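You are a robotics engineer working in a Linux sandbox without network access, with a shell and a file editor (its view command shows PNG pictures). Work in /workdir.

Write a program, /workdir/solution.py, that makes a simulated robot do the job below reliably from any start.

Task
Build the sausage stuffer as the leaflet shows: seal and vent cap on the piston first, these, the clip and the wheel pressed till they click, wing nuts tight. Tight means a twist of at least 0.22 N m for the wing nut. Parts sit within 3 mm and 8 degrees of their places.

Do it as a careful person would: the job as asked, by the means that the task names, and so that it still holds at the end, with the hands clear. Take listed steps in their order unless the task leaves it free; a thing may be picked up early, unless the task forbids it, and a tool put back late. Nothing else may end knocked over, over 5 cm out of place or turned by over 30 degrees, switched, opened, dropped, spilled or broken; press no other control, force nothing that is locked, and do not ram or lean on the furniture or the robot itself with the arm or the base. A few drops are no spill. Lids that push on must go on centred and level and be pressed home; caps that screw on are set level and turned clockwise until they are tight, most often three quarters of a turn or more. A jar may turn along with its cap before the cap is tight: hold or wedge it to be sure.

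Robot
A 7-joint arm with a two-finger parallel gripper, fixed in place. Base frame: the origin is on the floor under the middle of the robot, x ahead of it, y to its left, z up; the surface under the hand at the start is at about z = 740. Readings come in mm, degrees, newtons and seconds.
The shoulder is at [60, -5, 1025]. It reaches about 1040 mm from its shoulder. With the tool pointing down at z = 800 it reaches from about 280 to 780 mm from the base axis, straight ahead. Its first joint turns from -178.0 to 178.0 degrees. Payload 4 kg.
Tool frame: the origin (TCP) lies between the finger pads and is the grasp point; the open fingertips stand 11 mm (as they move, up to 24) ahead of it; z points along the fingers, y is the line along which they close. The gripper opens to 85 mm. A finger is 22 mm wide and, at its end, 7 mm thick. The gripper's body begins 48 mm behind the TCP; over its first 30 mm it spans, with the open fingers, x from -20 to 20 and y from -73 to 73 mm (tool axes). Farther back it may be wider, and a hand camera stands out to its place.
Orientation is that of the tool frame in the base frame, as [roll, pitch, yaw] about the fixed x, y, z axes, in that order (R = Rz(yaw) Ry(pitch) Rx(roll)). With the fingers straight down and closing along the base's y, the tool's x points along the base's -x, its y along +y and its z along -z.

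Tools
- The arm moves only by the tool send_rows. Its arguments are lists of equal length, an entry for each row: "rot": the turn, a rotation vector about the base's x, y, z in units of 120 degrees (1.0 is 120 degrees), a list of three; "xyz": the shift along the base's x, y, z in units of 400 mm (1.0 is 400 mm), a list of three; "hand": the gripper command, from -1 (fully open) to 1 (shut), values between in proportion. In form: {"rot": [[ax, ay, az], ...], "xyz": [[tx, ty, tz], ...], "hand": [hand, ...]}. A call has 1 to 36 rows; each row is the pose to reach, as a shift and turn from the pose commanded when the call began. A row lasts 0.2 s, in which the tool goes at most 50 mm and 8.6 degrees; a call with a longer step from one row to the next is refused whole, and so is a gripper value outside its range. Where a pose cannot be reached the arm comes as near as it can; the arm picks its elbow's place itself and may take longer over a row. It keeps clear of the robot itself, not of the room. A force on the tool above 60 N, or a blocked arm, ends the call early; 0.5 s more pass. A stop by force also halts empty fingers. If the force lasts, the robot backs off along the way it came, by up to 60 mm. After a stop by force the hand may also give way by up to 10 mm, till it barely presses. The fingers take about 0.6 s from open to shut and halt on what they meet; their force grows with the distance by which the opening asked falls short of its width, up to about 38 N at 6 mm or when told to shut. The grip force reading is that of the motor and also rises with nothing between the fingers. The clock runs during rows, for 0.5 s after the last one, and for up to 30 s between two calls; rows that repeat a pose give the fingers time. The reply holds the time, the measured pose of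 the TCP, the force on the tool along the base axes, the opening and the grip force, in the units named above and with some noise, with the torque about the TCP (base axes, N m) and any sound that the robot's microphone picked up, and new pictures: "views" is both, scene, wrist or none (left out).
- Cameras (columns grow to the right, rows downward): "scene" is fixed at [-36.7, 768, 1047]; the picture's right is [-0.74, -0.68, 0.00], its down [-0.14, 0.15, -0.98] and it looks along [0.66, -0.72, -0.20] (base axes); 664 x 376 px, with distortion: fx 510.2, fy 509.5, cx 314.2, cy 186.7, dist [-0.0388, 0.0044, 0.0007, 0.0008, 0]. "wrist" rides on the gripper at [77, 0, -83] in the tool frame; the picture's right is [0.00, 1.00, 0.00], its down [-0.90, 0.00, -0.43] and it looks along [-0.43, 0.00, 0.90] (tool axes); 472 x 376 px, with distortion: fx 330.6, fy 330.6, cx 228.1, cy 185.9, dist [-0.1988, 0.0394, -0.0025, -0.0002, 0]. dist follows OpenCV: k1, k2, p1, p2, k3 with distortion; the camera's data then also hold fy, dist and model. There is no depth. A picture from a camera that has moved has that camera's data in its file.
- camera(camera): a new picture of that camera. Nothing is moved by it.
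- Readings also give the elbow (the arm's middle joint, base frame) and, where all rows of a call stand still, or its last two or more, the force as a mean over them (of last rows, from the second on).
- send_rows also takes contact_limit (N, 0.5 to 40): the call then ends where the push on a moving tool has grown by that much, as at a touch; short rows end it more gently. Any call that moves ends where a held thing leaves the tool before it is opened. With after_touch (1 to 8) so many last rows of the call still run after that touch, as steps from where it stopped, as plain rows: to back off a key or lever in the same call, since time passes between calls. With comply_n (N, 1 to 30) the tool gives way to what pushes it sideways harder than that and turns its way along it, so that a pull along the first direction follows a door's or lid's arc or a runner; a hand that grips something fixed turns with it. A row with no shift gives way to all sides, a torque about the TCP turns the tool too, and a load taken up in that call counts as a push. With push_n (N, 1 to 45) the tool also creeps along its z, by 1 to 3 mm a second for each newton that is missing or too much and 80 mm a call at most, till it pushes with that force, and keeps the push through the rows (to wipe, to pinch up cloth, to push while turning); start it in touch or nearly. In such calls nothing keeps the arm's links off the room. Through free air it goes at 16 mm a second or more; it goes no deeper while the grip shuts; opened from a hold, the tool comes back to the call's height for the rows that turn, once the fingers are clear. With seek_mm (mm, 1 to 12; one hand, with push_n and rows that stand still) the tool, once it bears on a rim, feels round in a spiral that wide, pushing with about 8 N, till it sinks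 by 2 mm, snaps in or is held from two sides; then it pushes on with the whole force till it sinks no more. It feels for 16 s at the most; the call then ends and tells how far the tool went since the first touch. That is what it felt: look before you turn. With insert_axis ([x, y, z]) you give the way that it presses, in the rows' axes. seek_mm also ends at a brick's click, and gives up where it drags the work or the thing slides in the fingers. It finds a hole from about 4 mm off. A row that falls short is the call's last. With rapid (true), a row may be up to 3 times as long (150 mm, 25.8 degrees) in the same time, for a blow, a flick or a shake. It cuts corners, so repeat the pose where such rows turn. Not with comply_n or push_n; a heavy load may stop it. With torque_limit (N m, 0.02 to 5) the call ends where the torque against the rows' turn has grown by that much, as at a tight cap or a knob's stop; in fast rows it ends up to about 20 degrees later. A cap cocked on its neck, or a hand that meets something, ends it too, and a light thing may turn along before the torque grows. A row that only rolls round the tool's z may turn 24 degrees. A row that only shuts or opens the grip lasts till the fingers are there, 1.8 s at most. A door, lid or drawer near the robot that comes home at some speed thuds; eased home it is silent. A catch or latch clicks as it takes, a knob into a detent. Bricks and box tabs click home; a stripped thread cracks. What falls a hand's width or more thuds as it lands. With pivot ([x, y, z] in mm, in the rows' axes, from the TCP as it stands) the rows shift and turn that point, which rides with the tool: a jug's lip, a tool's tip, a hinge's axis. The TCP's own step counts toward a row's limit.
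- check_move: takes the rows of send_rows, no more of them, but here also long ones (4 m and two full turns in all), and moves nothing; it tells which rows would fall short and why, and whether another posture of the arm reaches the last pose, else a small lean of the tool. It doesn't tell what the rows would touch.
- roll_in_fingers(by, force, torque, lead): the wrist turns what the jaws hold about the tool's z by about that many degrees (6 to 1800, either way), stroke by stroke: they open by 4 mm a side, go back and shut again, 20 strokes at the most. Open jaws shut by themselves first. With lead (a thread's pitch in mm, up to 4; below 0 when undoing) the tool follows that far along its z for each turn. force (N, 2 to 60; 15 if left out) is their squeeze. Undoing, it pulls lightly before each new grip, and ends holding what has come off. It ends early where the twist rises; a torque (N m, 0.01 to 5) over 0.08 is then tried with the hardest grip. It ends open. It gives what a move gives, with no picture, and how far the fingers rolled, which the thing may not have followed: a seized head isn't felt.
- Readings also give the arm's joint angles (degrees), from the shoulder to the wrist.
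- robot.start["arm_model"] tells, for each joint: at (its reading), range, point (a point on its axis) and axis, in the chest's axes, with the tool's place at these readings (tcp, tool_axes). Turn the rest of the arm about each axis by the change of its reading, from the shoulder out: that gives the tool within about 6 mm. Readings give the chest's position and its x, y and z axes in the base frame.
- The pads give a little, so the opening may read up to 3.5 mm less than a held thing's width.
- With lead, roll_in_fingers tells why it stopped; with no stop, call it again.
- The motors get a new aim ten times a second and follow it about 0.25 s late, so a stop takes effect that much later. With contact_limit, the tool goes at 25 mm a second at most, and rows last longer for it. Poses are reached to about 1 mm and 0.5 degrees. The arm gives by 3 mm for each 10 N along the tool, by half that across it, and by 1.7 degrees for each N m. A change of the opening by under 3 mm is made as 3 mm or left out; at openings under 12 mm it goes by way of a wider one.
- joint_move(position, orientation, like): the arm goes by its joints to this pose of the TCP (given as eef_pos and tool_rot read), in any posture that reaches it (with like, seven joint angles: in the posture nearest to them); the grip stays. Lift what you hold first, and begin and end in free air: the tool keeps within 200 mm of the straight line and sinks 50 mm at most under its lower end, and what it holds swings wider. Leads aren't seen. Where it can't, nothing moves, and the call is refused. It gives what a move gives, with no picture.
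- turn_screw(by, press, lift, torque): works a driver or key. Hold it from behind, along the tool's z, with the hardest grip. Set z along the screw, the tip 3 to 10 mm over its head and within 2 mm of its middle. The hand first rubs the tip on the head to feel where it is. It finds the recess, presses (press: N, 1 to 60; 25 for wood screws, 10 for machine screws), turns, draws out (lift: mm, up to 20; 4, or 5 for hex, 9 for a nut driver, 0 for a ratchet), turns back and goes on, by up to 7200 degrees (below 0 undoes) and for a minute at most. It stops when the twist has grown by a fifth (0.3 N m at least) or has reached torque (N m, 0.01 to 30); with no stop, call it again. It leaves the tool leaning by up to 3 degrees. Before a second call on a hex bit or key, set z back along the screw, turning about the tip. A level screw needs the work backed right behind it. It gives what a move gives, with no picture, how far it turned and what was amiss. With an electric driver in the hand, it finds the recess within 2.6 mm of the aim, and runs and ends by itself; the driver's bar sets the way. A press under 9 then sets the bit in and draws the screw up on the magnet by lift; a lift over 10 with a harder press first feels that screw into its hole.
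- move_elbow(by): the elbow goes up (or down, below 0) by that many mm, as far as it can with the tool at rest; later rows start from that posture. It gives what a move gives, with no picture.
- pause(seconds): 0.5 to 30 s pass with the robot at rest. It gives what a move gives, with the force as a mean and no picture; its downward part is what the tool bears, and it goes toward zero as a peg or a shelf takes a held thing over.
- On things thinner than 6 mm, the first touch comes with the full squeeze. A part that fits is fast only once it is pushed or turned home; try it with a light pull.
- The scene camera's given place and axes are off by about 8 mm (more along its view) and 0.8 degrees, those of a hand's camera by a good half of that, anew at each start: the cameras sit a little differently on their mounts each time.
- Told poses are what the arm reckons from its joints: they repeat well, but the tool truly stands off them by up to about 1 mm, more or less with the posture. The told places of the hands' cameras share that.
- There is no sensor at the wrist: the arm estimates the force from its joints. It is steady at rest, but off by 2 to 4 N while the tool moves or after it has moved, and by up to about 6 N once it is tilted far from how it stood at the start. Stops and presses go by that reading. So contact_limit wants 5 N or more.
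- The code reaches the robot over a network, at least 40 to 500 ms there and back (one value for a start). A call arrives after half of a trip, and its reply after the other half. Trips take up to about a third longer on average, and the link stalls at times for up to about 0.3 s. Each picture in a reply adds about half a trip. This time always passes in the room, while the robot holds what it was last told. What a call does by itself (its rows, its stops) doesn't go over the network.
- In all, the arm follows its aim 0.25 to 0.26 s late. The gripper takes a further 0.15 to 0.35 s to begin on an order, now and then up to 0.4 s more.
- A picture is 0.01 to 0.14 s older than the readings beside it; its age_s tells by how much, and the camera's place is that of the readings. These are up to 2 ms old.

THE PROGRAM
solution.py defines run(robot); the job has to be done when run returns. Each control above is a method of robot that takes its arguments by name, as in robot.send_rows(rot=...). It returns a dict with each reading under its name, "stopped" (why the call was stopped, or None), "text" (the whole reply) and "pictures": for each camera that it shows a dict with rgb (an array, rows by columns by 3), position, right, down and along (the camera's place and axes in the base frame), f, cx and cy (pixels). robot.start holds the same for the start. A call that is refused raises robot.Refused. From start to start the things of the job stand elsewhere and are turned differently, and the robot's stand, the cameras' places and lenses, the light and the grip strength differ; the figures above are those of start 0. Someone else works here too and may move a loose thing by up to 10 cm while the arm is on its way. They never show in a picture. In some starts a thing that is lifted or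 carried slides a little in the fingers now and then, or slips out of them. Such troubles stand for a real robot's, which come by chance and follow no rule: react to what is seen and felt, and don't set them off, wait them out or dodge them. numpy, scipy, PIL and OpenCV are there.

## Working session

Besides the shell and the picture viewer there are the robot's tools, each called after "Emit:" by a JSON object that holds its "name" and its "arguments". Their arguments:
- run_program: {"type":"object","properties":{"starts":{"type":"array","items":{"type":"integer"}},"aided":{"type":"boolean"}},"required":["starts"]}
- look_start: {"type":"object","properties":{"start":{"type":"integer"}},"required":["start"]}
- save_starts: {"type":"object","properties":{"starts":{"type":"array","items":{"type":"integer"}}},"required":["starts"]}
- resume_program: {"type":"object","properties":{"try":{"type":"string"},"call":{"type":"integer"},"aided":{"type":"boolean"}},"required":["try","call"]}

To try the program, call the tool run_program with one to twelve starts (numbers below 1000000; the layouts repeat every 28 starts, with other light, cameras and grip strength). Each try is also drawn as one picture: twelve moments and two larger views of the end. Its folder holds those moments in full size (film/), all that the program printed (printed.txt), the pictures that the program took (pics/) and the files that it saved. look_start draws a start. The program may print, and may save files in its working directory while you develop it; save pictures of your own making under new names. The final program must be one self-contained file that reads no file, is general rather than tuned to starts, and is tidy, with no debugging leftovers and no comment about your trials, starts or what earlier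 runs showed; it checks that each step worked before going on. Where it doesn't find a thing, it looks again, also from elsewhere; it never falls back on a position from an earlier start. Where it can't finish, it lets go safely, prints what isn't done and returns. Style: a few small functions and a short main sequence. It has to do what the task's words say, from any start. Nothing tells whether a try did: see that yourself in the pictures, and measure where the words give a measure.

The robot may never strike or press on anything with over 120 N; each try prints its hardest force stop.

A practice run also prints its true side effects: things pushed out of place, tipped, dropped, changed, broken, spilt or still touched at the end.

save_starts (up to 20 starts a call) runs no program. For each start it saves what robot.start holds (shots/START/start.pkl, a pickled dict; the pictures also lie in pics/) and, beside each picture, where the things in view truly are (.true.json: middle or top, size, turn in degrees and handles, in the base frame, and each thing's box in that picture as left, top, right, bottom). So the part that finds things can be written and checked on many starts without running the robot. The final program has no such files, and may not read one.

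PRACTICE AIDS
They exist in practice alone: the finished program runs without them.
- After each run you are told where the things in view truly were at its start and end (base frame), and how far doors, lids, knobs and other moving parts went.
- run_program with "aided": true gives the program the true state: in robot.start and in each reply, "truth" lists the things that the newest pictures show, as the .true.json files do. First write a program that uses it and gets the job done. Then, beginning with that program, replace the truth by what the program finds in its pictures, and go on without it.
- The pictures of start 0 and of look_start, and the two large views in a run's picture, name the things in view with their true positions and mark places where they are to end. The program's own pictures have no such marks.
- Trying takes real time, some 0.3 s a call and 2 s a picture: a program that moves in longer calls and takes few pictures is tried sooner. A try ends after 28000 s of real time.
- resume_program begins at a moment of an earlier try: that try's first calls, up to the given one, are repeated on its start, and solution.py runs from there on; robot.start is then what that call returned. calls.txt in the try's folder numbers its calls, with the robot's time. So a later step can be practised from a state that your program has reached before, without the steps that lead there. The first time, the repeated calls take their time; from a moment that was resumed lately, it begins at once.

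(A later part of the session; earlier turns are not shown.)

```bash
cd /workdir; cat src/a_geometry.py src/b_robot.py src/c_parts.py
```

```text
"""Builds the sausage stuffer: finds each part with the hand camera, carries it to its seat and checks it."""
from dataclasses import dataclass, field, replace
from functools import cache, cached_property, partial
from itertools import cycle, islice, pairwise, product

import cv2
import numpy as np
from numpy.linalg import inv, norm
from scipy.spatial.transform import Rotation


class Trouble(Exception):
    """A step did not work out."""


# ---------------------------------------------------------------- poses (4 x 4; mm and degrees)

def frame(at=(0, 0, 0), rpy=(0, 0, 0)):
    pose = np.eye(4)
    pose[:3, :3], pose[:3, 3] = Rotation.from_euler('xyz', rpy, degrees=True).as_matrix(), at
    return pose


def twist(step):
    """The pose of a shift (first three numbers) and a rotation vector (last three)."""
    pose = np.eye(4)
    pose[:3, :3], pose[:3, 3] = Rotation.from_rotvec(step[3:], degrees=True).as_matrix(), step[:3]
    return pose


def change(old, new):
    """The shift and rotation vector, in base axes, that lead from one pose to another."""
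    turn = Rotation.from_matrix(new[:3, :3] @ old[:3, :3].T).as_rotvec(degrees=True)
    return np.r_[new[:3, 3] - old[:3, 3], turn]


def moved(pose, step):
    """The pose shifted, and turned about its own origin, in base axes."""
    new = twist(step) @ pose
    new[:3, 3] = pose[:3, 3] + step[:3]
    return new


def put(pose, points):
    return np.asarray(points) @ pose[:3, :3].T + pose[:3, 3]


def up(pose, height):
    return frame((0, 0, height)) @ pose


def spin(angle):
    return frame(rpy=(0, 0, angle))


def hand(yaw, tilt):
    """The fingers point down, tilted toward the heading yaw; the camera is on that side."""
    return frame(rpy=(180, -tilt, yaw))


def heading(x, y, *_):
    return np.degrees(np.arctan2(y, x))


def grid(*axes):
    return np.stack(np.meshgrid(*axes, indexing='ij'), -1)


# ---------------------------------------------------------------- shapes

def lathe(profile, at=(0, 0), sides=24, arc=(0, 360)):
    a = np.radians(np.linspace(*arc, sides + 1))
    return np.array([np.c_[at[0] + r * np.cos(a), at[1] + r * np.sin(a), 0 * a + z] for r, z in profile])


def tube(inner, outer, z0, z1, **more):
    return lathe([(inner, z0), (outer, z0), (outer, z1), (inner, z1), (inner, z0)], **more)


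def prism(corners, z0, z1):
    rim = np.array([*corners, corners[0]], float)
    hub = 0 * rim + rim[:-1].mean(0)
    return np.array([np.c_[xy, 0 * xy[:, 0] + z] for xy, z in ((hub, z0), (rim, z0), (rim, z1), (hub, z1))])


def box(x0, x1, y0, y1, z0, z1, r=0):
    (x0, x1), (y0, y1) = sorted((x0, x1)), sorted((y0, y1))
    centres = (x1 - r, y1 - r), (x0 + r, y1 - r), (x0 + r, y0 + r), (x1 - r, y0 + r)
    return prism([(x + r * np.cos(a), y + r * np.sin(a)) for k, (x, y) in enumerate(centres)
                  for a in (k + np.linspace(0, 1, 5 if r else 1)) * np.pi / 2], z0, z1)


def turned(solid, rpy, at=(0, 0, 0)):
    return put(frame(at, rpy), solid)


class Mesh:
    """Solids made of four-sided faces, which can tell their visible edges and what they hide."""

    def __init__(self, *solids, clear=False):
        self.solids, self.clear = solids, clear
        quads, edges, sides = [], [], []
        for solid in solids:
            q = np.stack([solid[:-1, :-1], solid[:-1, 1:], solid[1:, 1:], solid[1:, :-1]], 2)
            index = sum(map(len, quads)) + np.arange(q[..., 0, 0].size).reshape(q.shape[:2])
            quads.append(q.reshape(-1, 4, 3))
            edges += [q[:, :, :2].reshape(-1, 2, 3), q[:, :, ::3].reshape(-1, 2, 3)]
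            sides += [np.c_[index.ravel(), np.roll(index, 1, axis).ravel()] for axis in (0, 1)]
        self.quads, self.edges, self.sides = np.vstack(quads), np.vstack(edges), np.vstack(sides)
        self.corners = self.quads.reshape(-1, 3)
        self.bounds = grid(*zip(self.corners.min(0), self.corners.max(0))).reshape(-1, 3)
        normals = np.cross(self.quads[:, 2] - self.quads[:, 0], self.quads[:, 3] - self.quads[:, 1])
        self.normals = normals / norm(normals, axis=1, keepdims=True)
        self.lengths = norm(self.edges[:, 1] - self.edges[:, 0], axis=1)
        self.sharp = self.normals[self.sides].prod(1).sum(1) < 0.8

    @cache
    def surface(self, spacing):
        points = []
        for a, b, c, d in self.quads:
            spans = max(norm(b - a), norm(c - d)), max(norm(d - a), norm(c - b))
            s, t = grid(*(np.linspace(0, 1, int(span / spacing) + 2) for span in spans)).reshape(-1, 2, 1).swapaxes(0, 1)
            points.append((1 - t) * (a + s * (b - a)) + t * (d + s * (c - d)))
        return np.vstack(points)

    def facing(self, eye):
        return ((eye - self.quads[:, 0]) * self.normals).sum(1) > 0

    def outline(self, eye, spacing):
        """Points along the silhouette and the sharp edges that face the eye, and the edges' directions."""
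        front = self.facing(eye)[self.sides]
        shown = np.flatnonzero((front[:, 0] != front[:, 1]) | self.sharp & (front.any(1) | self.clear))
        ends = np.cumsum(self.lengths[shown])
        marks = np.arange(spacing / 2, ends[-1], spacing)
        which = np.searchsorted(ends, marks)
        a, b = self.edges[shown[which]].swapaxes(0, 1)
        along = (b - a) / norm(b - a, axis=1, keepdims=True)
        return b - along * (ends[which] - marks)[:, None], along

    def hides(self, eye, points):
        front = self.facing(eye) & (not self.clear)
        rays, normals, points = self.quads[front] - eye, self.normals[front], points - eye
        behind = points @ normals.T < (normals * rays[:, 0]).sum(1) - 0.4
        for k in range(4):
            behind &= points @ np.cross(rays[:, k], rays[:, k - 1]).T >= -1e-3
        return behind.any(1)


# ---------------------------------------------------------------- the robot

TABLE = 740
CRUISE = TABLE + 205                     # the hand and its load travel above this height
SHOULDER = np.array([60, 0, 1025])
UPPER_ARM, FOREARM, WRIST = 420.8, 314.4, 309.6
LENS, LENS_AXIS = np.array([77, 0, -83]), np.array([-0.43, 0, 0.903])
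OPEN = 85


def fingertip(gap):
    """How far the fingertips stand ahead of the TCP at that opening."""
    return np.sqrt(57.15 ** 2 - (gap / 2 - 6.2) ** 2) - 33.15


@cache
def gripper(gap, whole=True):
    """The hand in the tool frame; if not whole, only what the hand camera sees of it."""
    z, y = fingertip(gap), gap / 2
    outlines = [(11.3, [(y, z), (y, z - 38), (y + 7, z - 38), (y + 7, z)]),
                (11.3, [(y + 7, z - 1), (y + 7, z - 38), (y + 15, z - 34), (y + 13, z - 12)]),
                (14, [(y + 15, z - 33), (y + 4, z - 42), (y + 22, z - 58), (y + 32, z - 49)]),
                (20, [(y + 10, z - 37), (y + 1, z - 42), (8, -74), (19, -82), (y + 14, z - 47)]),
                (14, [(y + 32, z - 49), (y + 20, z - 52), (30, -90), (68, -92)])]
    fingers = [turned(prism(outline, -half, half), (90, 0, yaw)) for half, outline in outlines for yaw in (90, -90)]
    body = [box(-20, 20, -45, 45, -100, -50), box(-40, 40, -40, 40, -145, -100), box(-62, -28, -15, 15, -120, -82),
            box(35, 98, -16, 16, -125, -80), box(-46, 46, -46, 46, -355, -145), box(40, 80, -47, 47, -170, -135)]
    return Mesh(*fingers, *body * whole)


def wrist(pose):
    return put(pose, (0, 0, -WRIST)) - SHOULDER


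def joints(pose, like=np.zeros(7)):
    """The joint angles that reach the pose with the elbow up and the wrist as near to the given angles as can be."""
    x, y, z = wrist(pose)
    span = np.clip(norm((x, y, z)), UPPER_ARM - FOREARM + 1, UPPER_ARM + FOREARM - 1)
    bend = np.degrees(np.arccos((span ** 2 - UPPER_ARM ** 2 - FOREARM ** 2) / (2 * UPPER_ARM * FOREARM)))
    lift = np.degrees(np.arccos((span ** 2 + UPPER_ARM ** 2 - FOREARM ** 2) / (2 * span * UPPER_ARM)))
    swing, lean = heading(x, y), heading(z, np.hypot(x, y)) - lift
    rest = frame(rpy=(0, lean + bend, swing)).T @ pose
    tilt = heading(rest[2, 2], norm(rest[:2, 2]))
    ways = [np.array([swing, lean, 0, bend, -heading(*side * rest[:, 2]), side * tilt, heading(*side * rest[2, :2])]) for side in (1, -1)]
    return min(ways, key=lambda q: norm((q - like)[4:] * (1.5, 0, 1)))


def posture(q):
    """The pose of the tool at these joint angles."""
    upper = frame(SHOULDER, (0, q[1], q[0])) @ frame((0, 0, UPPER_ARM), (0, 0, -q[2]))
    lower = frame(rpy=(0, q[3], 0)) @ frame((0, 0, FOREARM), (0, 0, -q[4]))
    return upper @ lower @ frame(rpy=(0, q[5], 0)) @ frame((0, 0, WRIST), (0, 0, 180 - q[6]))


def strain(pose, above):
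    """How near the arm gets to its limits on the way down to the pose; 1 or more is out of reach."""
    top = joints(above)
    return (abs(np.array([top, joints(pose, top)])[:, 3:] - (81, 0, 0, 0)) / (59, 150, 110, 160)).max()


def cruising(pose, load=None):
    """The pose raised until the hand and its load (points in the tool frame) are above all parts."""
    points = gripper(0).corners if load is None else np.vstack([gripper(0).corners, load])
    return up(pose, max(0, CRUISE - put(pose, points)[:, 2].min()))


def drawn_in(pose):
    """The pose drawn toward the robot as far as the arm's length demands."""
    x, y, z = wrist(pose)
    excess = max(0, 1 - np.sqrt(722 ** 2 - z ** 2) / np.hypot(x, y))
    return frame((-x * excess, -y * excess, 0)) @ pose


class Arm:
    """Moves the robot; all steps are reckoned from the measured pose."""

    def __init__(self, robot):
        self.robot, self.opening, self.clicks = robot, OPEN, 0
        self.load, self.soft = None, False                   # the held part's points in the tool frame; whether it gives way
        self.note(robot.start)

    def note(self, reply):
        """Takes in the robot's reply and tells why the call was stopped, if it was."""
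        self.reply, self.pose, self.gap = reply, frame(reply['eef_pos'], reply['tool_rot']), reply['finger_gap']
        self.angles, self.force = np.array(reply['joint angles']), np.array(reply.get('mean force', reply['contact_force']))
        self.torque = reply['ft_torque'][2]
        self.clicks += any(sound in reply.get('heard', '') for sound in ('snap', 'click'))
        emptied = 'left the tool' in (reply['stopped'] or '')
        if self.load is not None and (emptied or self.gap < self.opening + 2 and not self.soft):
            self.load = None
            raise Trouble('it slipped out of the fingers')
        return None if emptied else reply['stopped']

    def picture(self):
        return self.robot.camera(camera='wrist')['pictures']['wrist']

    def rows(self, steps, **options):
        steps = np.array(steps, float)
        return self.note(self.robot.send_rows(xyz=(steps[:, :3] / 400).tolist(), rot=(steps[:, 3:] / 120).tolist(),
                                              hand=[1 - 2 * self.opening / OPEN] * len(steps), **options))

    def shift(self, step, pace=40, sweep=6, **options):
        """Goes straight by that step, at most pace mm and sweep degrees a row; tells why it stopped early, if so."""
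        count = int(max(norm(step[:3]) / pace, norm(step[3:]) / sweep)) + 1
        for done in range(0, count, 34):
            marks = np.arange(1, min(34, count - done) + 1)
            if self.rows(np.outer([*marks, marks[-1]], step) / count, **options):
                return self.reply['stopped']

    def move(self, pose, **options):
        for _ in range(3):
            if self.shift(change(self.pose, pose), **options):
                raise Trouble('the hand met something')
            if norm(change(self.pose, pose)) < 3:
                return
        if norm(change(self.pose, pose)) > 5:
            raise Trouble('a pose was out of reach')

    def settle(self, pose, point=(0, 0, 0), **options):
        """Moves to the pose again and again, as the joints stick a little, until that point of the tool is just there."""
        for tolerance in np.linspace(0.25, 0.7, 10):
            self.move(pose, **options)
            if norm((put(self.pose, point) - put(pose, point)) * (1, 1, 0.4)) < tolerance:
                return

    def aloft(self, q):
        return drawn_in(cruising(posture(q), self.load))

    def hop(self, pose, like):
        """Goes to the pose by the joints or, if that is refused, in short straight steps along the same way."""
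        angles = Rotation.from_matrix(pose[:3, :3]).as_euler('xyz', degrees=True)
        try:
            reply = self.robot.joint_move(position=pose[:3, 3].tolist(), orientation=angles.tolist(), like=like.tolist())
        except self.robot.Refused:
            for q in np.linspace(self.angles, like, 7)[1:-1]:
                self.move(self.aloft(q))
            return self.move(pose)
        if self.note(reply):
            raise Trouble('the arm met something')

    def rise(self):
        """Goes straight up until the hand and its load are above all parts."""
        top = drawn_in(cruising(self.pose, self.load))
        if top[2, 3] > self.pose[2, 3] + 2:
            self.move(top)

    def travel(self, pose):
        """Goes straight up, across by the joints, and straight down to the pose."""
        self.rise()
        end = drawn_in(cruising(pose, self.load))
        now, then = self.angles, joints(end)
        hops = int(np.max(np.abs(then - now) / (45, 35, 60, 45, 50, 40, 170))) + 1
        for q in np.linspace(now, then, hops + 1)[1:-1]:
            self.hop(self.aloft(q), q)
        self.hop(end, then)
        self.move(pose)

    def grip(self, opening):
        opening = np.clip(opening, 0, OPEN)
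        if opening != self.opening:
            self.opening = opening
            self.rows(np.zeros((3, 6)))

    def lower(self, depth):
        """Goes down slowly by that depth, or until it touches something."""
        self.shift((0, 0, -depth, 0, 0, 0), pace=2, contact_limit=6)

    def bear(self, force, free):
        """Pushes straight down with that force, or until something clicks; free is the reading in free air."""
        clicks = self.clicks
        for _ in range(14):
            excess = self.force - free - (0, 0, force)
            if self.clicks > clicks or abs(excess[2]) < 1.5:
                break
            step = np.clip(excess * (0.2, 0.2, 0.6), (-1, -1, -4), (1, 1, 6))
            self.rows([[*step, 0, 0, 0]] * 3)

    def feel(self):
        """Feels round for the hole, bearing on its rim, and pushes in."""
        self.rows(np.zeros((3, 6)), push_n=8, seek_mm=4, insert_axis=[0, 0, -1])

    def wring(self, torque):
        """Turns clockwise in small steps until the twist reads that much at rest; tells whether it came to that."""
        for _ in range(15):
            self.rows([[0, 0, 0, 0, 0, -2.5]] * 3)
            if self.torque > torque:
                return True

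    def turn(self, angle, sweep, **options):
        """Turns clockwise about the vertical, at most sweep degrees a row; tells why it stopped early, if so."""
        return self.shift((0, 0, 0, 0, 0, -angle), sweep=sweep, **options)
# ---------------------------------------------------------------- the kit

@dataclass(eq=False)
class Grip:
    pose: np.ndarray                     # of the tool, in the part's frame
    width: float
    cost: float
    play: float = 0                      # how much narrower the part may get between the pads, by turning or giving way
    soft: bool = False                   # whether it gives way so far that the gap tells nothing


def grips(width, spot, depth, yaws, tilts, rest=np.eye(4)):
    """Grips on a resting part whose pads reach down to the spot (turned by the yaw) and bear on depth mm above it."""
    pad = grid(np.arange(-11, 12), [0], fingertip(width) - np.arange(38)).reshape(-1, 3)
    found = []
    for yaw, tilt in product(yaws, tilts):
        points = put(hand(0, tilt), pad)
        low = points[:, 2].min()
        x, y, _ = points[points[:, 2] < low + depth].mean(0)
        pose = inv(rest) @ spin(yaw) @ frame(np.subtract(spot, (x, y, low))) @ hand(0, tilt)
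        found.append(Grip(pose, width, abs(tilt - tilts[0]) / 40))
    return found


@dataclass(eq=False)
class Part:
    name: str
    mesh: Mesh
    colour: tuple
    grips: list                          # grips that can seat it
    spares: list = ()                    # further grips, good for moving it on the table
    tamps: list = ()                     # for a part that clicks: ways to press on it with the fingertips
    rest: np.ndarray = field(default_factory=frame)      # its pose when it lies at the table's origin
    marks: list = ()                     # details that tell which way a round part faces
    ways: list = (0,)                    # the turns about the vertical in which it can go on its seat
    host: 'Part' = None
    seat: np.ndarray = None              # its place in the host's frame
    hovers: tuple = ()                   # the heights above its seat at which it is lined up
    jam: float = 0                       # if it stops higher above its seat than this, it has not gone in
    short: float = 0                     # how far above its seat the fingers have to let go of it
    feels: bool = False                  # whether the grip on it is firm enough to feel for the seat
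    push: float = 0                      # the force with which the grip presses it home


# Colours are ranges of redness, blueness and brightness, as logarithms relative to the table's.
GREEN = (-0.08, 0.08), (-0.09, 0.08), (-1.3, 0.6)
RED = (0.25, 3), (-0.2, 0.5), (-3, 0.6)
ORANGE = (0.35, 1.2), (-1.5, -0.2), (-1.3, 0.5)
BLUE = (-1, 0.05), (0.25, 1.2), (-1.5, 0.5)
WHITE = (0.07, 0.27), (0.03, 0.25), (0, 1.5)
BLACK = (0.04, 0.3), (0.04, 0.3), (-2.5, 0)
STEEL = (0.06, 0.27), (0.04, 0.27), (-1.5, 1.5)
GLASS = (0.04, 0.17), (0.04, 0.17), (-0.7, 0.3)

ROUND = range(0, 360, 15)
LEANING = 0, 20, 40
CAP_REST, NOZZLE_REST = frame((8, 0, 6.3), (0, -90, 0)), frame((0, 0, 15.7), (8, 0, 0))
WING = (7, 2), (13.4, 5.1), (17.9, 14.8), (16.4, 18.9), (10.9, 18.5), (7, 10.7)
STUB = tube(0, 2.8, 19.1, 27, at=(19.4, 0))[:4]
THIMBLE = lathe([(0, 10), (3.2, 10), (3.2, 0), (5.8, 0), (6.4, 13.4), (5.8, 14.7), (4.3, 15.6), (0, 16)])
OUTLET = turned(tube(7, 10.7, 39, 49.7), (90, 0, 0), (0, 0, 18))

STAND = Part(
    'stand', Mesh(box(-84.1, 84.1, -69.7, 51.1, 2.3, 13.1, 13), tube(40, 44.2, 13.1, 23, sides=40, arc=(-71, 251)),
                  box(-10.1, 10.1, -69.7, -56.2, 13.1, 22.3),
                  *(solid for s in (1, -1) for solid in (
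                      box(s * 16.8, s * 21.9, -63.5, -47.6, 13.1, 49.3), box(s * 12.8, s * 16.8, -50.3, -47.6, 13.1, 44.3),
                      box(s * 10.4, s * 16.8, -63.5, -56.2, 13.1, 44.3),
                      lathe([(0, 13.1), (7, 13.1), (7, 141.6), (3.8, 141.6), (3.8, 169), (0, 169)], (s * 62, 0))))),
    RED, grips(44, (-55.5, 0, 22), 26, [90], (25, 35, 15, 45)))
PISTON = Part(
    'piston', Mesh(lathe([(0, 0), (35.3, 0), (35.3, 8.4), (27.9, 8.4), (27.9, 19.1), (0, 19.1)], sides=48), STUB,
                   lathe([(0, 19.1), (5.8, 19.1), (5.8, 152.3), (4.1, 152.3), (4.1, 164), (0, 164)])),
    WHITE, grips(11.6, (0, 0, 124), 28, ROUND, (15, 0, 30, 45)), marks=[Mesh(STUB), Mesh(turned(THIMBLE, (0, 0, 0), (19.4, 0, 21)))],
    host=STAND, seat=frame((0, 0, 19)), hovers=(122,), jam=12, feels=True, push=15)
SEAL = Part(
    'seal', Mesh(tube(29.9, 35.3, 0, 9.5, sides=48)),
    ORANGE, [grip for y in (32.5, -32.5) for grip in grips(5.4, (0, y, 3), 6.5, ROUND, [50])],
    spares=grips(5.4, (0, 32.5, 2), 7.5, ROUND, LEANING), tamps=grips(59, (0, 0, 9.5), 1, ROUND, (56, 62)), ways=ROUND,
    host=PISTON, seat=frame((0, 0, 9)), hovers=(170, 25), jam=14, short=8.5)
CAP = Part(
    'vent cap', Mesh(THIMBLE),
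    BLUE, grips(12.6, (-4, 0, 1.2), 8, [0], [55], CAP_REST) + grips(12.6, (4.5, 0, 1.2), 8, [180], [-42], CAP_REST),
    spares=grips(12.6, (0, 0, 1.5), 9, (0, 180), LEANING, CAP_REST) + grips(16, (0, 0, 1.5), 9, (90, 270), LEANING, CAP_REST),
    tamps=grips(0, (-2.5, 0, 16), 1, (165, 180, 195), (60, 65)), rest=CAP_REST, ways=range(-30, 31, 15),
    host=PISTON, seat=frame((19.4, 0, 20)), hovers=(24, 13), jam=5.8, short=4)
BARREL = Part(
    'barrel', Mesh(lathe([(0, 0), (38.8, 0), (38.8, 115), (35.8, 115), (35.8, 5), (0, 5)], sides=48), OUTLET, clear=True),
    GLASS, grips(78, (0, 0, 87), 28, ROUND, (0, 15, 30, 45)), marks=[Mesh(OUTLET)],
    host=STAND, seat=frame((0, 0, 14)), hovers=(50,), jam=4, feels=True, push=8)
NOZZLE = Part(
    'nozzle', Mesh(turned(box(-15.7, 15.7, -15.5, 15.5, -1.9, 1.9), (90, 0, 0)),
                   turned(lathe([(0, 1.9), (9.6, 1.9), (6.7, 70), (0, 70)]), (90, 0, 0))),
    WHITE, grips(17.6, (-29, 0, 3), 14, [90], (25, 35, 45), NOZZLE_REST),
    spares=grips(17.6, (-29, 0, 3), 14, [90], (10, -10), NOZZLE_REST) + grips(17.6, (29, 0, 3), 14, [270], LEANING, NOZZLE_REST),
    rest=NOZZLE_REST, host=STAND, seat=frame((0, -53.7, 31.5)), hovers=(46, 37), jam=8, push=8)
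CLIP = Part(
    'clip', Mesh(box(-25.5, 25.5, -7.8, 7.8, 12, 16.2), *(box(s * 23, s * 25.5, -7.8, 7.8, 0, 12) for s in (1, -1))),
    BLACK, grips(51.5, (0, 0, 2), 14, (90, 270), (35, 45)),
    spares=grips(15.6, (0, 0, 3), 13, (0, 180), LEANING) + grips(51.5, (0, 0, 2), 14, (90, 270), (0, 15)),
    tamps=grips(0, (0, 0, 16.2), 1, (90, 270), (35, 45)), ways=(0, 180),
    host=STAND, seat=frame((0, -55.5, 39)), hovers=(25,), jam=6.5, feels=True, push=33)
CROSSHEAD = Part(
    'crosshead', Mesh(box(-76, 76, -13.8, 13.8, 0, 14, 9), tube(7.2, 12.9, 14, 22),
                      *(tube(4.5, 4.51, 14, 14.01, at=(x, 0), sides=16) for x in (62, -62))),
    RED, grips(27.6, (0, 0, 3), 11, (0, 180), (0, 15, 30)), spares=grips(27.6, (0, 0, 3), 11, (0, 180), [45]), ways=(0, 180),
    host=STAND, seat=frame((0, 0, 142)), hovers=(52,), jam=7, feels=True, push=8)
NUTS = [Part(
    'wing nut', Mesh(lathe([(4, 0), (8.3, 0), (6.8, 10.7), (4, 10.7), (4, 0)]),
                     *(turned(prism(WING, -1.6, 1.6), (90, 0, yaw)) for yaw in (0, 180))),
    STEEL, grips(15.2, (0, 0, 2), 9, (0, 180), [0]),
    spares=grips(15.2, (0, 0, 2), 9, (0, 180), (20, 40)) + grips(35.8, (0, 0, 4), 14, (90, 270), LEANING), ways=ROUND,
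    host=STAND, seat=frame((x, 0, 156)), hovers=(26,), jam=10.5, feels=True, push=4) for x in (62, -62)]
WHEEL = Part(
    'wheel', Mesh(lathe([(4.8, 12), (4.8, 0), (11, 0), (11, 12)]),
                  lathe([(0, 12), (29.6, 12.5), (29.6, 21.5), (26, 24), (0, 25)], sides=10)),
    BLACK, grips(57.5, (0, 0, 10), 12, range(0, 360, 36), (0, 15, 30)), spares=grips(57.5, (0, 0, 10), 12, range(0, 360, 36), [45]),
    tamps=grips(0, (0, 0, 25), 1, ROUND, (0, 15, 30)), ways=ROUND[::2],
    host=STAND, seat=frame((0, 0, 171)), hovers=(24,), jam=6.5, feels=True, push=28)
KIT = [STAND, SEAL, CAP, BARREL, NOZZLE, CLIP, PISTON, CROSSHEAD, *NUTS, WHEEL]


def clears(grip, part):
    """Tells whether the hand's body keeps off the part in that grip."""
    x, _, z = put(inv(grip.pose), part.mesh.surface(3)).T
    return not ((z < -42) & (abs(x) < 26) | (z < -74) & (abs(x - 18) < 86)).any()


def pinches(part, pose):
    """Makeshift grips on the part as it happens to lie: across its middle, wherever the pads bear opposite each other."""
    rest = frame(-put(pose, part.mesh.surface(1.5)).mean(0)) @ pose
    found = []
    for yaw, share in product(ROUND, (0.1, 0.5)):
        points = put(spin(-yaw) @ rest, part.mesh.surface(1.5))
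        low, top = points[:, 2].min(), points[:, 2].max()
        low = max(low + share * (top - low), top - 50)
        if not len(points := points[(abs(points[:, 0]) < 11) & (points[:, 2] > low + 1.5)]):
            continue
        left, right = (points[s * points[:, 1] > (s * points[:, 1]).max() - 1] for s in (1, -1))
        width = np.ptp(points[:, 1])
        skew = norm(np.maximum(0, np.maximum(left.min(0) - right.max(0), right.min(0) - left.max(0)))[::2]) / width
        if width < 79 and skew < 0.3:
            found += [Grip(grip.pose, width, grip.cost + share + 10 * skew, max(0, width - 7))
                      for grip in grips(width, (0, left[:, 1].max() - width / 2, low), 14, [yaw], LEANING, rest)]
    return [grip for grip in found if clears(grip, part)]


class Fall:
    """Another way in which a part can lie. Turning it by that angle about y is a step back to its usual rest."""

    def __init__(self, part, rpy, turn, width, x, z, depth, rolls=(0,), leans=None, **feel):
        def laid(angle):
            pose = frame(rpy=(0, angle, 0)) @ frame(rpy=rpy)
            points = put(pose, part.mesh.corners)
            return frame(-points.min(0) - np.ptp(points, axis=0) * (0.5, 0.5, 0)) @ pose

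        def leaning(forward, backward):
            return grips(width, (x, 0, z), depth, [0], forward, self.rest) + grips(width, (-x, 0, z), depth, [180], backward, self.rest)
        self.part, self.rest, self.onto = part, laid(0), laid(turn)
        self.turns = [replace(grip, **feel) for grip in leaning(*leans or ([max(turn / 2, turn - 45)], [-min(turn / 2, 45)]))]
        self.holds = [Grip(spin(roll) @ grip.pose, width, grip.cost, **feel) for roll in rolls
                      for grip in leaning(*[(0, 15, -15, 30, -30, 45, -45)] * 2) if clears(grip, part)]


FLIP = Fall(SEAL, (0, 180, 0), 105, 70.6, 0, 1.5, 8, play=8, soft=True)
FALLS = [FLIP,
         Fall(CAP, (0, 0, 180), 60, 12.6, -3, 1.5, 11),
         Fall(BARREL, (0, -90, 0), 90, 78, -40, 28, 15, (0, 20, -20)),
         Fall(BARREL, (0, 180, 145), 90, 78, -5, 87, 28),
         Fall(NOZZLE, (-90, 0, 90), 98, 17, -7.5, 20, 12),
         Fall(CLIP, (-90, 0, 90), 90, 51.5, -9.5, 1.5, 14),
         Fall(CLIP, (180, 0, 90), 90, 51.5, -9.5, 1.5, 14),
         Fall(PISTON, (0, -101.5, 0), 101.5, 11.6, 10, 12, 15, (0, 20, -20)),
         Fall(CROSSHEAD, (-90, 0, 90), 60, 25.8, -18.5, 2.5, 11),
         Fall(CROSSHEAD, (0, 180, 0), 105, 27.6, 0, 8, 13),
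         *(Fall(nut, (-98, s * 14, 90 - s * 2), 64, 35.5, -3.5, 0.3, 8, leans=([], [-4]), play=21) for nut in NUTS for s in (1, -1)),
         *(Fall(nut, (-121, 0, 90), 82, 35.8, -7, 0.3, 5, leans=([], [-22]), play=21) for nut in NUTS),
         Fall(WHEEL, (0, -37, 0), 37, 57.5, 0, 11, 18),
         Fall(WHEEL, (0, 180, 0), 105, 57.5, 0, 1.5, 11)]


def rests(part):
    """The part's pose at the table's origin after each of its falls, and after none."""
    return {None: part.rest} | {fall: fall.rest for fall in FALLS if fall.part is part}


def ends(part, pose):
    """The pose, and the same with the part turned end for end."""
    return pose, pose @ frame((0, 0, part.mesh.corners[:, 2].max()), (180, 0, 0))


@cache
def joined(part, fitted):
    """The part's mesh with those of the fitted parts that sit on it."""
    riders = [put(rider.seat, solid) for rider in fitted if rider.host is part for solid in joined(rider, fitted).solids]
    return Mesh(*part.mesh.solids, *riders) if riders else part.mesh
```

```bash
cd /workdir; cat src/d_vision.py src/e_search.py src/f_plan.py
```

```text
# ---------------------------------------------------------------- pictures

class Shot:
    """A picture of the hand camera. Things in it are pairs of a mesh and a pose."""

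    def __init__(self, picture, tool, gap):
        self.picture, self.tool, self.fingers = picture, tool, (gripper(round(gap), False), tool)
        self.image = cv2.GaussianBlur(picture['rgb'].astype(np.float32), (0, 0), 0.7)
        self.camera = np.eye(4)
        self.camera[:3] = np.transpose([picture[key] for key in ('right', 'down', 'along', 'position')])

    def pixels(self, points, pose=np.eye(4)):
        """Where points, given in a frame with that pose, lie in the picture."""
        points = put(inv(self.camera) @ pose, points)
        x, y = np.moveaxis(np.clip(points[..., :2] / np.maximum(points[..., 2:], 1), -1.2, 1.2), -1, 0)
        p, (k1, k2, p1, p2, _) = self.picture, self.picture['dist']
        r = x * x + y * y
        gain = 1 + k1 * r + k2 * r * r
        return np.stack([p['cx'] + p['f'] * (x * gain + 2 * p1 * x * y + p2 * (r + 2 * x * x)),
                         p['cy'] + p['fy'] * (y * gain + p1 * (r + 2 * y * y) + 2 * p2 * x * y)], -1)

    def shows(self, pixels):
        return ((pixels > 3) & (pixels < np.array(self.image.shape[1::-1]) - 4)).all(-1)

    def cover(self, things, margin=2):
        """The mask of the pixels that the things cover."""
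        mask = np.zeros(self.image.shape[:2], np.uint8)
        for mesh, pose in things:
            for quad in self.pixels(mesh.quads, pose).round().astype(np.int32):
                cv2.fillConvexPoly(mask, quad, 1)
        return cv2.dilate(mask, np.ones((2 * margin + 1,) * 2)) > 0

    def coloured(self, colour, table):
        """The mask of the pixels that have this colour."""
        r, g, b = np.moveaxis(np.log((cv2.GaussianBlur(self.image, (0, 0), 0.7) + 6) / (table + 6)), -1, 0)
        return np.all([(low < tone) & (tone < high) for tone, (low, high) in zip((r - g, b - g, g), colour)], 0)

    def sees(self, points, mesh, pose, others):
        """Which of the mesh's points are in the picture, and not hidden."""
        seen = self.shows(self.pixels(points, pose))
        for blind, at in (self.fingers, (mesh, pose), *others):
            seen[seen] = ~blind.hides(put(inv(at), self.camera[:3, 3]), put(inv(at) @ pose, points[seen]))
        return seen

    def fill(self, mask, mesh, pose, others):
        """The share of the mesh's visible surface that lies in the mask."""
        points = mesh.surface(2)
        pixels = self.pixels(points[self.sees(points, mesh, pose, others)], pose).round().astype(int)
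        return mask[pixels[:, 1], pixels[:, 0]].sum() / (len(pixels) + 10)

    def edges(self, mesh, pose, others):
        """The mesh's visible edge points, their pixels and the edges' normals in the picture."""
        eye = put(inv(pose), self.camera[:3, 3])
        scale = norm(eye) / self.picture['f']
        points, along = mesh.outline(eye, 3 * scale)
        pixels = self.pixels(points, pose)
        along = self.pixels(points + along * scale, pose) - pixels
        seen = self.sees(points, mesh, pose, others) & (norm(along, axis=1) > 0.3)
        return points[seen], pixels[seen], along[seen, ::-1] * (1, -1) / norm(along[seen], axis=1, keepdims=True)

    @cached_property
    def grain(self):
        """For each pixel, the doubled angle of its gradient as a vector, whose length nears 1 on an edge."""
        y, x = np.gradient(self.image, axis=(0, 1)) / np.sqrt(self.image.mean(2, keepdims=True) + 20)
        xx, xy, yy = (cv2.GaussianBlur(term.sum(2), (0, 0), 0.6) for term in (x * x, x * y, y * y))
        return np.dstack([xx - yy, 2 * xy]) * (~self.cover([self.fingers]) / (xx + yy + 0.15))[..., None]

    def rate(self, pixels, normals):
        """How clearly an edge with that normal lies at each pixel (up to 1)."""
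        x, y = normals.T
        return (sample(self.grain, pixels) * np.c_[x * x - y * y, 2 * x * y]).sum(-1)

    def seek(self, pixels, normals, reach):
        """How far along each normal the likeliest edge lies, and how strong it is."""
        marks = np.arange(-reach - 1, reach + 1.1, 0.5)
        lines = pixels[:, None] + marks[:, None] * normals[:, None]
        shade = np.mean([sample(self.image, lines + normals[:, None, ::-1] * (side, -side), cv2.INTER_CUBIC)
                         for side in (-1.2, 0, 1.2)], 0)
        slope = norm(shade[:, 2:] - shade[:, :-2], axis=2) / np.sqrt(shade[:, 1:-1].mean(2).clip(0) + 20)
        a, b, c, marks = slope[:, :-2], slope[:, 1:-1], slope[:, 2:], marks[2:-2]
        merit = np.where((b >= a) & (b > c), np.sqrt(b) * np.exp(-(marks / reach) ** 2), 0)
        best = np.arange(len(pixels)), merit.argmax(1)
        a, b, c = a[best], b[best], c[best]
        return marks[best[1]] + (a - c) / np.minimum(a - 2 * b + c, -1e-6) / 4, np.where(merit[best] > 0, b, 0)


def sample(image, pixels, kind=cv2.INTER_LINEAR):
    """The image's values at a table of pixels; zero outside it."""
    return cv2.remap(image.astype(np.float32), pixels.astype(np.float32), None, kind)


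def scan(mesh, pose, shots, others, shifts):
    """For each of the shifts, how many of the mesh's edges it puts on those of the pictures."""
    merit = -norm(shifts, axis=1) / 10
    for shot in shots:
        points, _, normals = shot.edges(mesh, pose, others)
        if len(points):
            merit += shot.rate(shot.pixels(put(pose, points) + shifts[:, None]), normals).sum(1)
    return merit


def fit(mesh, shots, others, place, spread, start, reaches):
    """Finds the numbers x, each about zero within its spread, at which the mesh's edges at the pose place(x, shot)
    lie on those of the pictures. Also tells what share of its edges were found there."""
    x = np.divide(start, np.maximum(spread, 1e-6))
    for reach in reaches:
        rows = [np.zeros((0, len(x) + 2))]
        for shot in shots:
            points, pixels, normals = shot.edges(mesh, place(x * spread, shot), others)
            if len(points):
                nudged = (place((x + dx) * spread, shot) for dx in np.eye(len(x)) / 100)
                slopes = [100 * ((shot.pixels(points, pose) - pixels) * normals).sum(1) for pose in nudged]
                rows.append(np.column_stack([*slopes, *shot.seek(pixels, normals, reach)]))
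        *slopes, offsets, strengths = np.vstack(rows).T
        slopes, trust, step = np.array(slopes), np.minimum(strengths / 0.6, 1) ** 2, 0 * x
        for k in range(6):
            weights = trust / (1 + ((offsets - step @ slopes) / (reach / (3 + k) + 0.15)) ** 2) / 4
            step = np.linalg.solve(slopes * weights @ slopes.T + np.eye(len(x)), slopes * weights @ offsets - x)
        x += step
    return x * spread, (trust * np.exp(-(offsets - step @ slopes) ** 2)).sum() / (len(trust) + 10)


SLIDING = 20, 20, 0, 0, 0, 20            # how far a part can be off on the table: along x, y, z and about them
TUMBLING = 20, 20, 3, 3, 3, 20           # the same where it may lie on something else
SLIPPING = 2.5, 0.8, 2.5, 1, 4, 1        # the same in the fingers, in the tool's axes
FINE = 4, 3, 2, 2


def align(mesh, pose, shots, others, spread=SLIDING, axes=None):
    """The pose near the given one that the pictures show, and how well they show it (0 to 1)."""
    axes = frame(pose[:3, 3]) if axes is None else axes
    shots = [shot for shot in shots if shot.shows(shot.pixels(mesh.corners, pose)).any()]

    def place(x, shot=None):
        return axes @ twist(x) @ inv(axes) @ pose
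    shifts = grid(*(np.arange(-n, n + 1) for n in np.minimum(np.multiply(spread[:3], 3.2), 8).astype(int))).reshape(-1, 3)
    turns = grid(*((0, -2, 2, -4, 4, -6, 6) if s > 3 else [0] for s in spread[3:])).reshape(-1, 3)
    merits = np.array([scan(mesh, place(np.r_[0, 0, 0, turn]), shots, others, shifts @ axes[:3, :3].T) for turn in turns])
    turn, shift = np.unravel_index(merits.argmax(), merits.shape)
    starts = {(0,) * 6, (*shifts[shift], *turns[turn])}
    reaches = (8, 6) * (spread is TUMBLING) + FINE
    x, match = max((fit(mesh, shots, others, place, spread, start, reaches) for start in starts), key=lambda found: found[1])
    return place(x), match * (1.4 if mesh.clear else 1)


def calibrate(pose, shots):
    """The stand's pose, and the error in the camera's told place, from views of the stand."""
    def place(x, shot):
        return shot.camera @ inv(twist(x[6:])) @ inv(shot.camera) @ moved(pose, x[:6])
    x, match = fit(STAND.mesh, shots, [], place, SLIDING + (8, 8, 8, 1, 1, 1), np.zeros(12), (14, 12, 10, 8, 6) + FINE)
    return moved(pose, x[:6]), twist(x[6:]), match


def orient(part, pose, shots, others, angles=range(0, 360, 3), least=-np.inf):
    """The pose turned about the part's axis so that one of its marks lies where the pictures show it;
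    if none shows with more than the least merit, it is turned by the first of the angles."""
    def merit(mark, pose):
        seen = [(shot, *shot.edges(mark, pose, [(part.mesh, pose), *others])[1:]) for shot in shots]
        return sum((shot.rate(pixels[None], normals) - 0.25).sum() for shot, pixels, normals in seen if len(pixels))
    options = product(part.marks, (pose @ spin(angle) for angle in angles))
    return max(options, key=lambda pair: max(least, merit(*pair)))[1]


def pallor(pose, shot):
    """How light the barrel is where it should be at that pose: at its milky bottom or, if it lies, at its white rim."""
    if abs(pose[2, 2]) > 0.7:
        rings = put(pose, lathe([(20, 0)], sides=48))
    else:
        rings = put(pose, lathe([(38.8, z) for z in range(108, 118)], sides=48))
        rings = rings[:, rings[0, :, 2] > rings[0, :, 2].mean() + 25]
    return np.log(np.median(sample(shot.image[..., 0], shot.pixels(rings)), axis=1).max() + 6)


def hollow(pose, shots):
    """How much darker than its rim the middle of the lying cap's end is: over 0.7 at a hole, and just 0.7 if unseen."""
    shot = min(shots, key=lambda shot: put(inv(pose), shot.camera[:3, 3])[2])
    eye = put(inv(pose), shot.camera[:3, 3])
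    if -eye[2] < 0.45 * norm(eye):
        return 0.7
    face = grid(np.arange(-2.5, 2.6, 0.5), np.arange(-6, 6.1, 0.5), [0])[:, :, 0]
    blue = cv2.blur(sample(shot.image, shot.pixels(face, pose))[..., 2], (3, 3)) + 4
    return np.log(np.minimum(blue[:, :8].max(1), blue[:, -8:].max(1)) / blue[:, 9:-9].min(1)).max()
# ---------------------------------------------------------------- searching the table

CORNER, CELLS = np.array([150, -500]), (900, 1400)           # of the table's maps, whose cells are 1 mm wide


def plane(height, middle=CORNER, radius=np.inf):
    """Points 2 mm apart at that height above the table: all over it, or around a middle."""
    low, high = np.maximum(CORNER, middle[:2] - radius), np.minimum(CORNER + CELLS, middle[:2] + radius)
    return grid(np.arange(low[0], high[0], 2), np.arange(low[1], high[1], 2), [TABLE + height])[:, :, 0]


def table_colour(shots):
    """The commonest colour ahead of the robot."""
    ahead = plane(0, np.array([590, 200]), 200)[::3, ::3]
    colours = np.vstack([sample(shot.image, shot.pixels(ahead))[shot.shows(shot.pixels(ahead))] for shot in shots])
    tints = np.log(colours[:, ::2] + 6) - np.log(colours[:, 1:2] + 6)
    counts, *marks = np.histogram2d(*tints.T, bins=[np.arange(-1, 1, 0.04)] * 2)
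    peak = [mark[k] + 0.02 for mark, k in zip(marks, np.unravel_index(counts.argmax(), counts.shape))]
    return np.median(colours[norm(tints - peak, axis=1) < 0.06], axis=0)


def spot(part, rest, shots, others, table, middle=CORNER, radius=np.inf):
    """The likeliest poses of the part in that rest, with how well its colour fills its outline and the table's surrounds it."""
    body = put(rest, part.mesh.surface(1.5))
    slabs = (body[abs(body[:, 2] - level) < 13.5] for level in range(13, 120, 13))
    body = max(slabs, key=lambda slab: len(np.unique(slab[:, :2] // 2, axis=0)))            # its broadest layer
    colours = [part.colour] + [SEAL.colour, CAP.colour] * (part is PISTON) + [STEEL] * (part is PISTON and rest is not part.rest)
    centre = (body.min(0) + body.max(0)) / 2
    points, sums = plane(centre[2], middle, radius), 0
    for shot in shots:
        own = np.any([shot.coloured(colour, table) for colour in colours], 0)
        masks = own, shot.coloured(GREEN, table), np.ones(own.shape)
        sums += sample(np.dstack(masks) * ~shot.cover([shot.fingers, *others])[..., None], shot.pixels(points))
    own, green, _ = np.moveaxis(2 * sums / (sums[..., 2:] + 0.1) - 1, -1, 0)
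    yaws, merits = range(0, 360, 360 if part in (SEAL, PISTON) and rest is part.rest else 10), []
    for yaw in yaws:
        half = int(norm(body - centre, axis=1).max() / 2) + 8
        inside = np.zeros((2 * half + 1,) * 2, np.float32)
        inside[tuple((put(spin(yaw), body - centre)[:, :2] / 2 + half).round().astype(int).T)] = 1
        halo = cv2.dilate(inside, np.ones((13, 13))) - cv2.dilate(inside, np.ones((5, 5)))
        merits.append(cv2.filter2D(own, -1, inside / inside.sum()) + cv2.filter2D(green / 3 - own, -1, halo / halo.sum()))
    merits = np.array(merits) / 2.33
    for _ in range(3):
        turn, x, y = np.unravel_index(merits.argmax(), merits.shape)
        for k in range(turn, turn - len(yaws), -3):
            if k == turn or merits[k, x, y] > max(0.5, merits[turn, x, y] - 0.12):
                yield frame(points[x, y], (0, 0, yaws[k])) @ frame(-centre) @ rest, merits[turn, x, y]
        merits[:, norm(points - points[x, y], axis=2) < 25] = -1


def chart(shots, things, table):
    """A height map of what else stands on the table: each spot is as high as no picture sees past it."""
    def seen(masks, level):
        return np.any([sample(mask, shot.pixels(plane(level))) > 0.5 for mask, shot in zip(masks, shots)], 0)
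    greens = [cv2.morphologyEx(np.uint8(shot.coloured(GREEN, table) & ~shot.cover([shot.fingers])), cv2.MORPH_OPEN, np.ones((3, 3)))
              for shot in shots]
    outlines, _ = cv2.findContours(cv2.erode(np.uint8(seen(greens, 0)), np.ones((9, 9))), cv2.RETR_EXTERNAL, cv2.CHAIN_APPROX_SIMPLE)
    taken = cv2.fillConvexPoly(np.zeros(plane(0).shape[:2], np.uint8), cv2.convexHull(max(outlines, key=cv2.contourArea)), 1)
    heights, clear = TABLE - 1 + np.float32(taken), [green | shot.cover(things, 4) for green, shot in zip(greens, shots)]
    for low, high in pairwise((4, 25, 50, 90, 140, 200, 270)):
        taken = cv2.morphologyEx(taken & ~seen(clear, low), cv2.MORPH_OPEN, np.ones((5, 5)))
        heights[taken > 0] = TABLE + high
    return heights.repeat(2, 0).repeat(2, 1)
# ---------------------------------------------------------------- room to move

BLOCKED = 100                            # the cost of each loose part that is in the way
SLACK = 16                               # how much wider than a part the fingers come down on it


def cells(points):
    return tuple(np.clip((points[:, :2] - CORNER).round().astype(int), 0, np.subtract(CELLS, 1)).T)


class Room:
    """Height maps of the table with things on it, one with a tight margin and one with a wide one."""

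    def __init__(self, clutter, things, movable):
        heights, owners = clutter.copy(), np.uint8(clutter > TABLE) * 255
        for part, (mesh, pose) in things.items():
            points = put(pose, mesh.surface(1.5))
            np.maximum.at(heights, cells(points), np.float32(points[:, 2]))
            owners[cells(points)] = KIT.index(part) if part in movable else 255
        margin = cv2.getStructuringElement(cv2.MORPH_ELLIPSE, (7, 7))
        self.tight, self.owners = cv2.dilate(heights, margin), cv2.dilate(owners, margin)
        self.wide, self.known = cv2.dilate(heights, np.ones((25, 25))), {}

    def hits(self, points):
        """The movable parts that lie at or above the points; None stands for anything else."""
        owners = self.owners[cells(points)][points[:, 2] < self.tight[cells(points)]]
        return [KIT[k] if 0 < k < len(KIT) else None for k in np.unique(owners)]

    def cost(self, pose, opening, load=None):
        """How awkward it is to bring the hand straight down to the pose; infinite if it cannot be done."""
        key = opening, (pose.round(2) + 0).tobytes()
            self.known[key] = np.inf
            if (worst := strain(pose, cruising(pose, load))) < 1:
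                points = reach_of(pose, opening)
                if None not in (hits := self.hits(points)):
                    near = (points[:, 2] < self.wide[cells(points)] + 8).sum()
                    self.known[key] = worst ** 6 + np.sqrt(near) / 30 + BLOCKED * len(hits)

    def gripping(self, part, pose, grips, slack=SLACK):
        """The cost of each grip on the part at that pose."""
        return np.array([self.cost(pose @ grip.pose, grip.width + slack, put(inv(grip.pose), part.mesh.bounds))
                         + grip.cost + 3 * abs(pose[2] @ grip.pose[:, 1]) for grip in grips])

    def seating(self, part, host):
        """The cost of each way round (rows) and grip (columns) of seating the part on its host at that pose."""
        costs = np.array([self.gripping(part, up(host, part.short) @ seat, part.grips, 10) for seat in seats(part)])
        return costs + (self.tamping(part, host).min() if part.short else 0)

    def tamping(self, part, host):
        return self.gripping(part, up(host, 4) @ part.seat, part.tamps, 0)

    def spots(self, part, rest, shunned):
        """Free places for the part in that rest, the best first, away from the shunned point."""
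        points = plane(0)[::8, ::8].reshape(-1, 3)
        clearance = cv2.distanceTransform(np.uint8(self.tight == TABLE), cv2.DIST_L2, 5)[cells(points)]
        slack = np.minimum(clearance, norm(points - shunned, axis=1) - 110)
        slack -= norm(put(rest, part.mesh.corners)[:, :2], axis=1).max()
        merit = np.minimum(slack, 45) - abs(norm((points - SHOULDER)[:, :2], axis=1) - 530) / 5
        merit[slack < 8] = -np.inf
        while np.isfinite(merit.max()):
            yield (point := points[merit.argmax()])
            merit[norm(points - point, axis=1) < 45] = -np.inf


def reach_of(pose, opening):
    """Points all over the hand at that pose."""
    return put(pose, gripper(round(min(opening, OPEN))).surface(6))


def seats(part):
    return [part.seat @ spin(way) for way in part.ways]


def cheapest(options, costs, complaint):
    if not np.isfinite(costs).any():
        raise Trouble(complaint)
    return options[np.argmin(costs)]


def viewpoint(room, target, distance, yaw, tilt):
    """A pose from which the hand camera faces the target, as near to the wish as there is room for."""
    wishes = product(range(-135, 181, 45), range(-75, 76, 25), range(-50, 51, 10), (0, 40, 90))
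    for roll, turn, lean, back in sorted(wishes, key=lambda wish: norm(np.divide(wish, (130, 25, 8, 50)))):
        view = frame(target) @ hand(heading(*target - SHOULDER) + yaw + turn, tilt + lean) @ twist(np.r_[0, 0, 0, LENS_AXIS * roll])
        pose = view @ frame(-LENS - LENS_AXIS * (distance + back))
        if room.cost(up(pose, -15), OPEN) < 1 and strain(pose, pose) < 1:
            return pose
    raise Trouble('there is no room to look')


def within_reach(stand):
    """The stand's pose, drawn toward the robot until the hand can work straight down on it."""
    offsets = (put(stand, [(0, 0, 0), (62, 0, 0), (-62, 0, 0)]) - SHOULDER) * (1, 1, 0)
    excess = (norm(offsets, axis=1) - (635, 665, 665)).max()
    return frame(-offsets[0] / norm(offsets[0]) * (excess + 5)) @ stand if excess > 0 else stand
```

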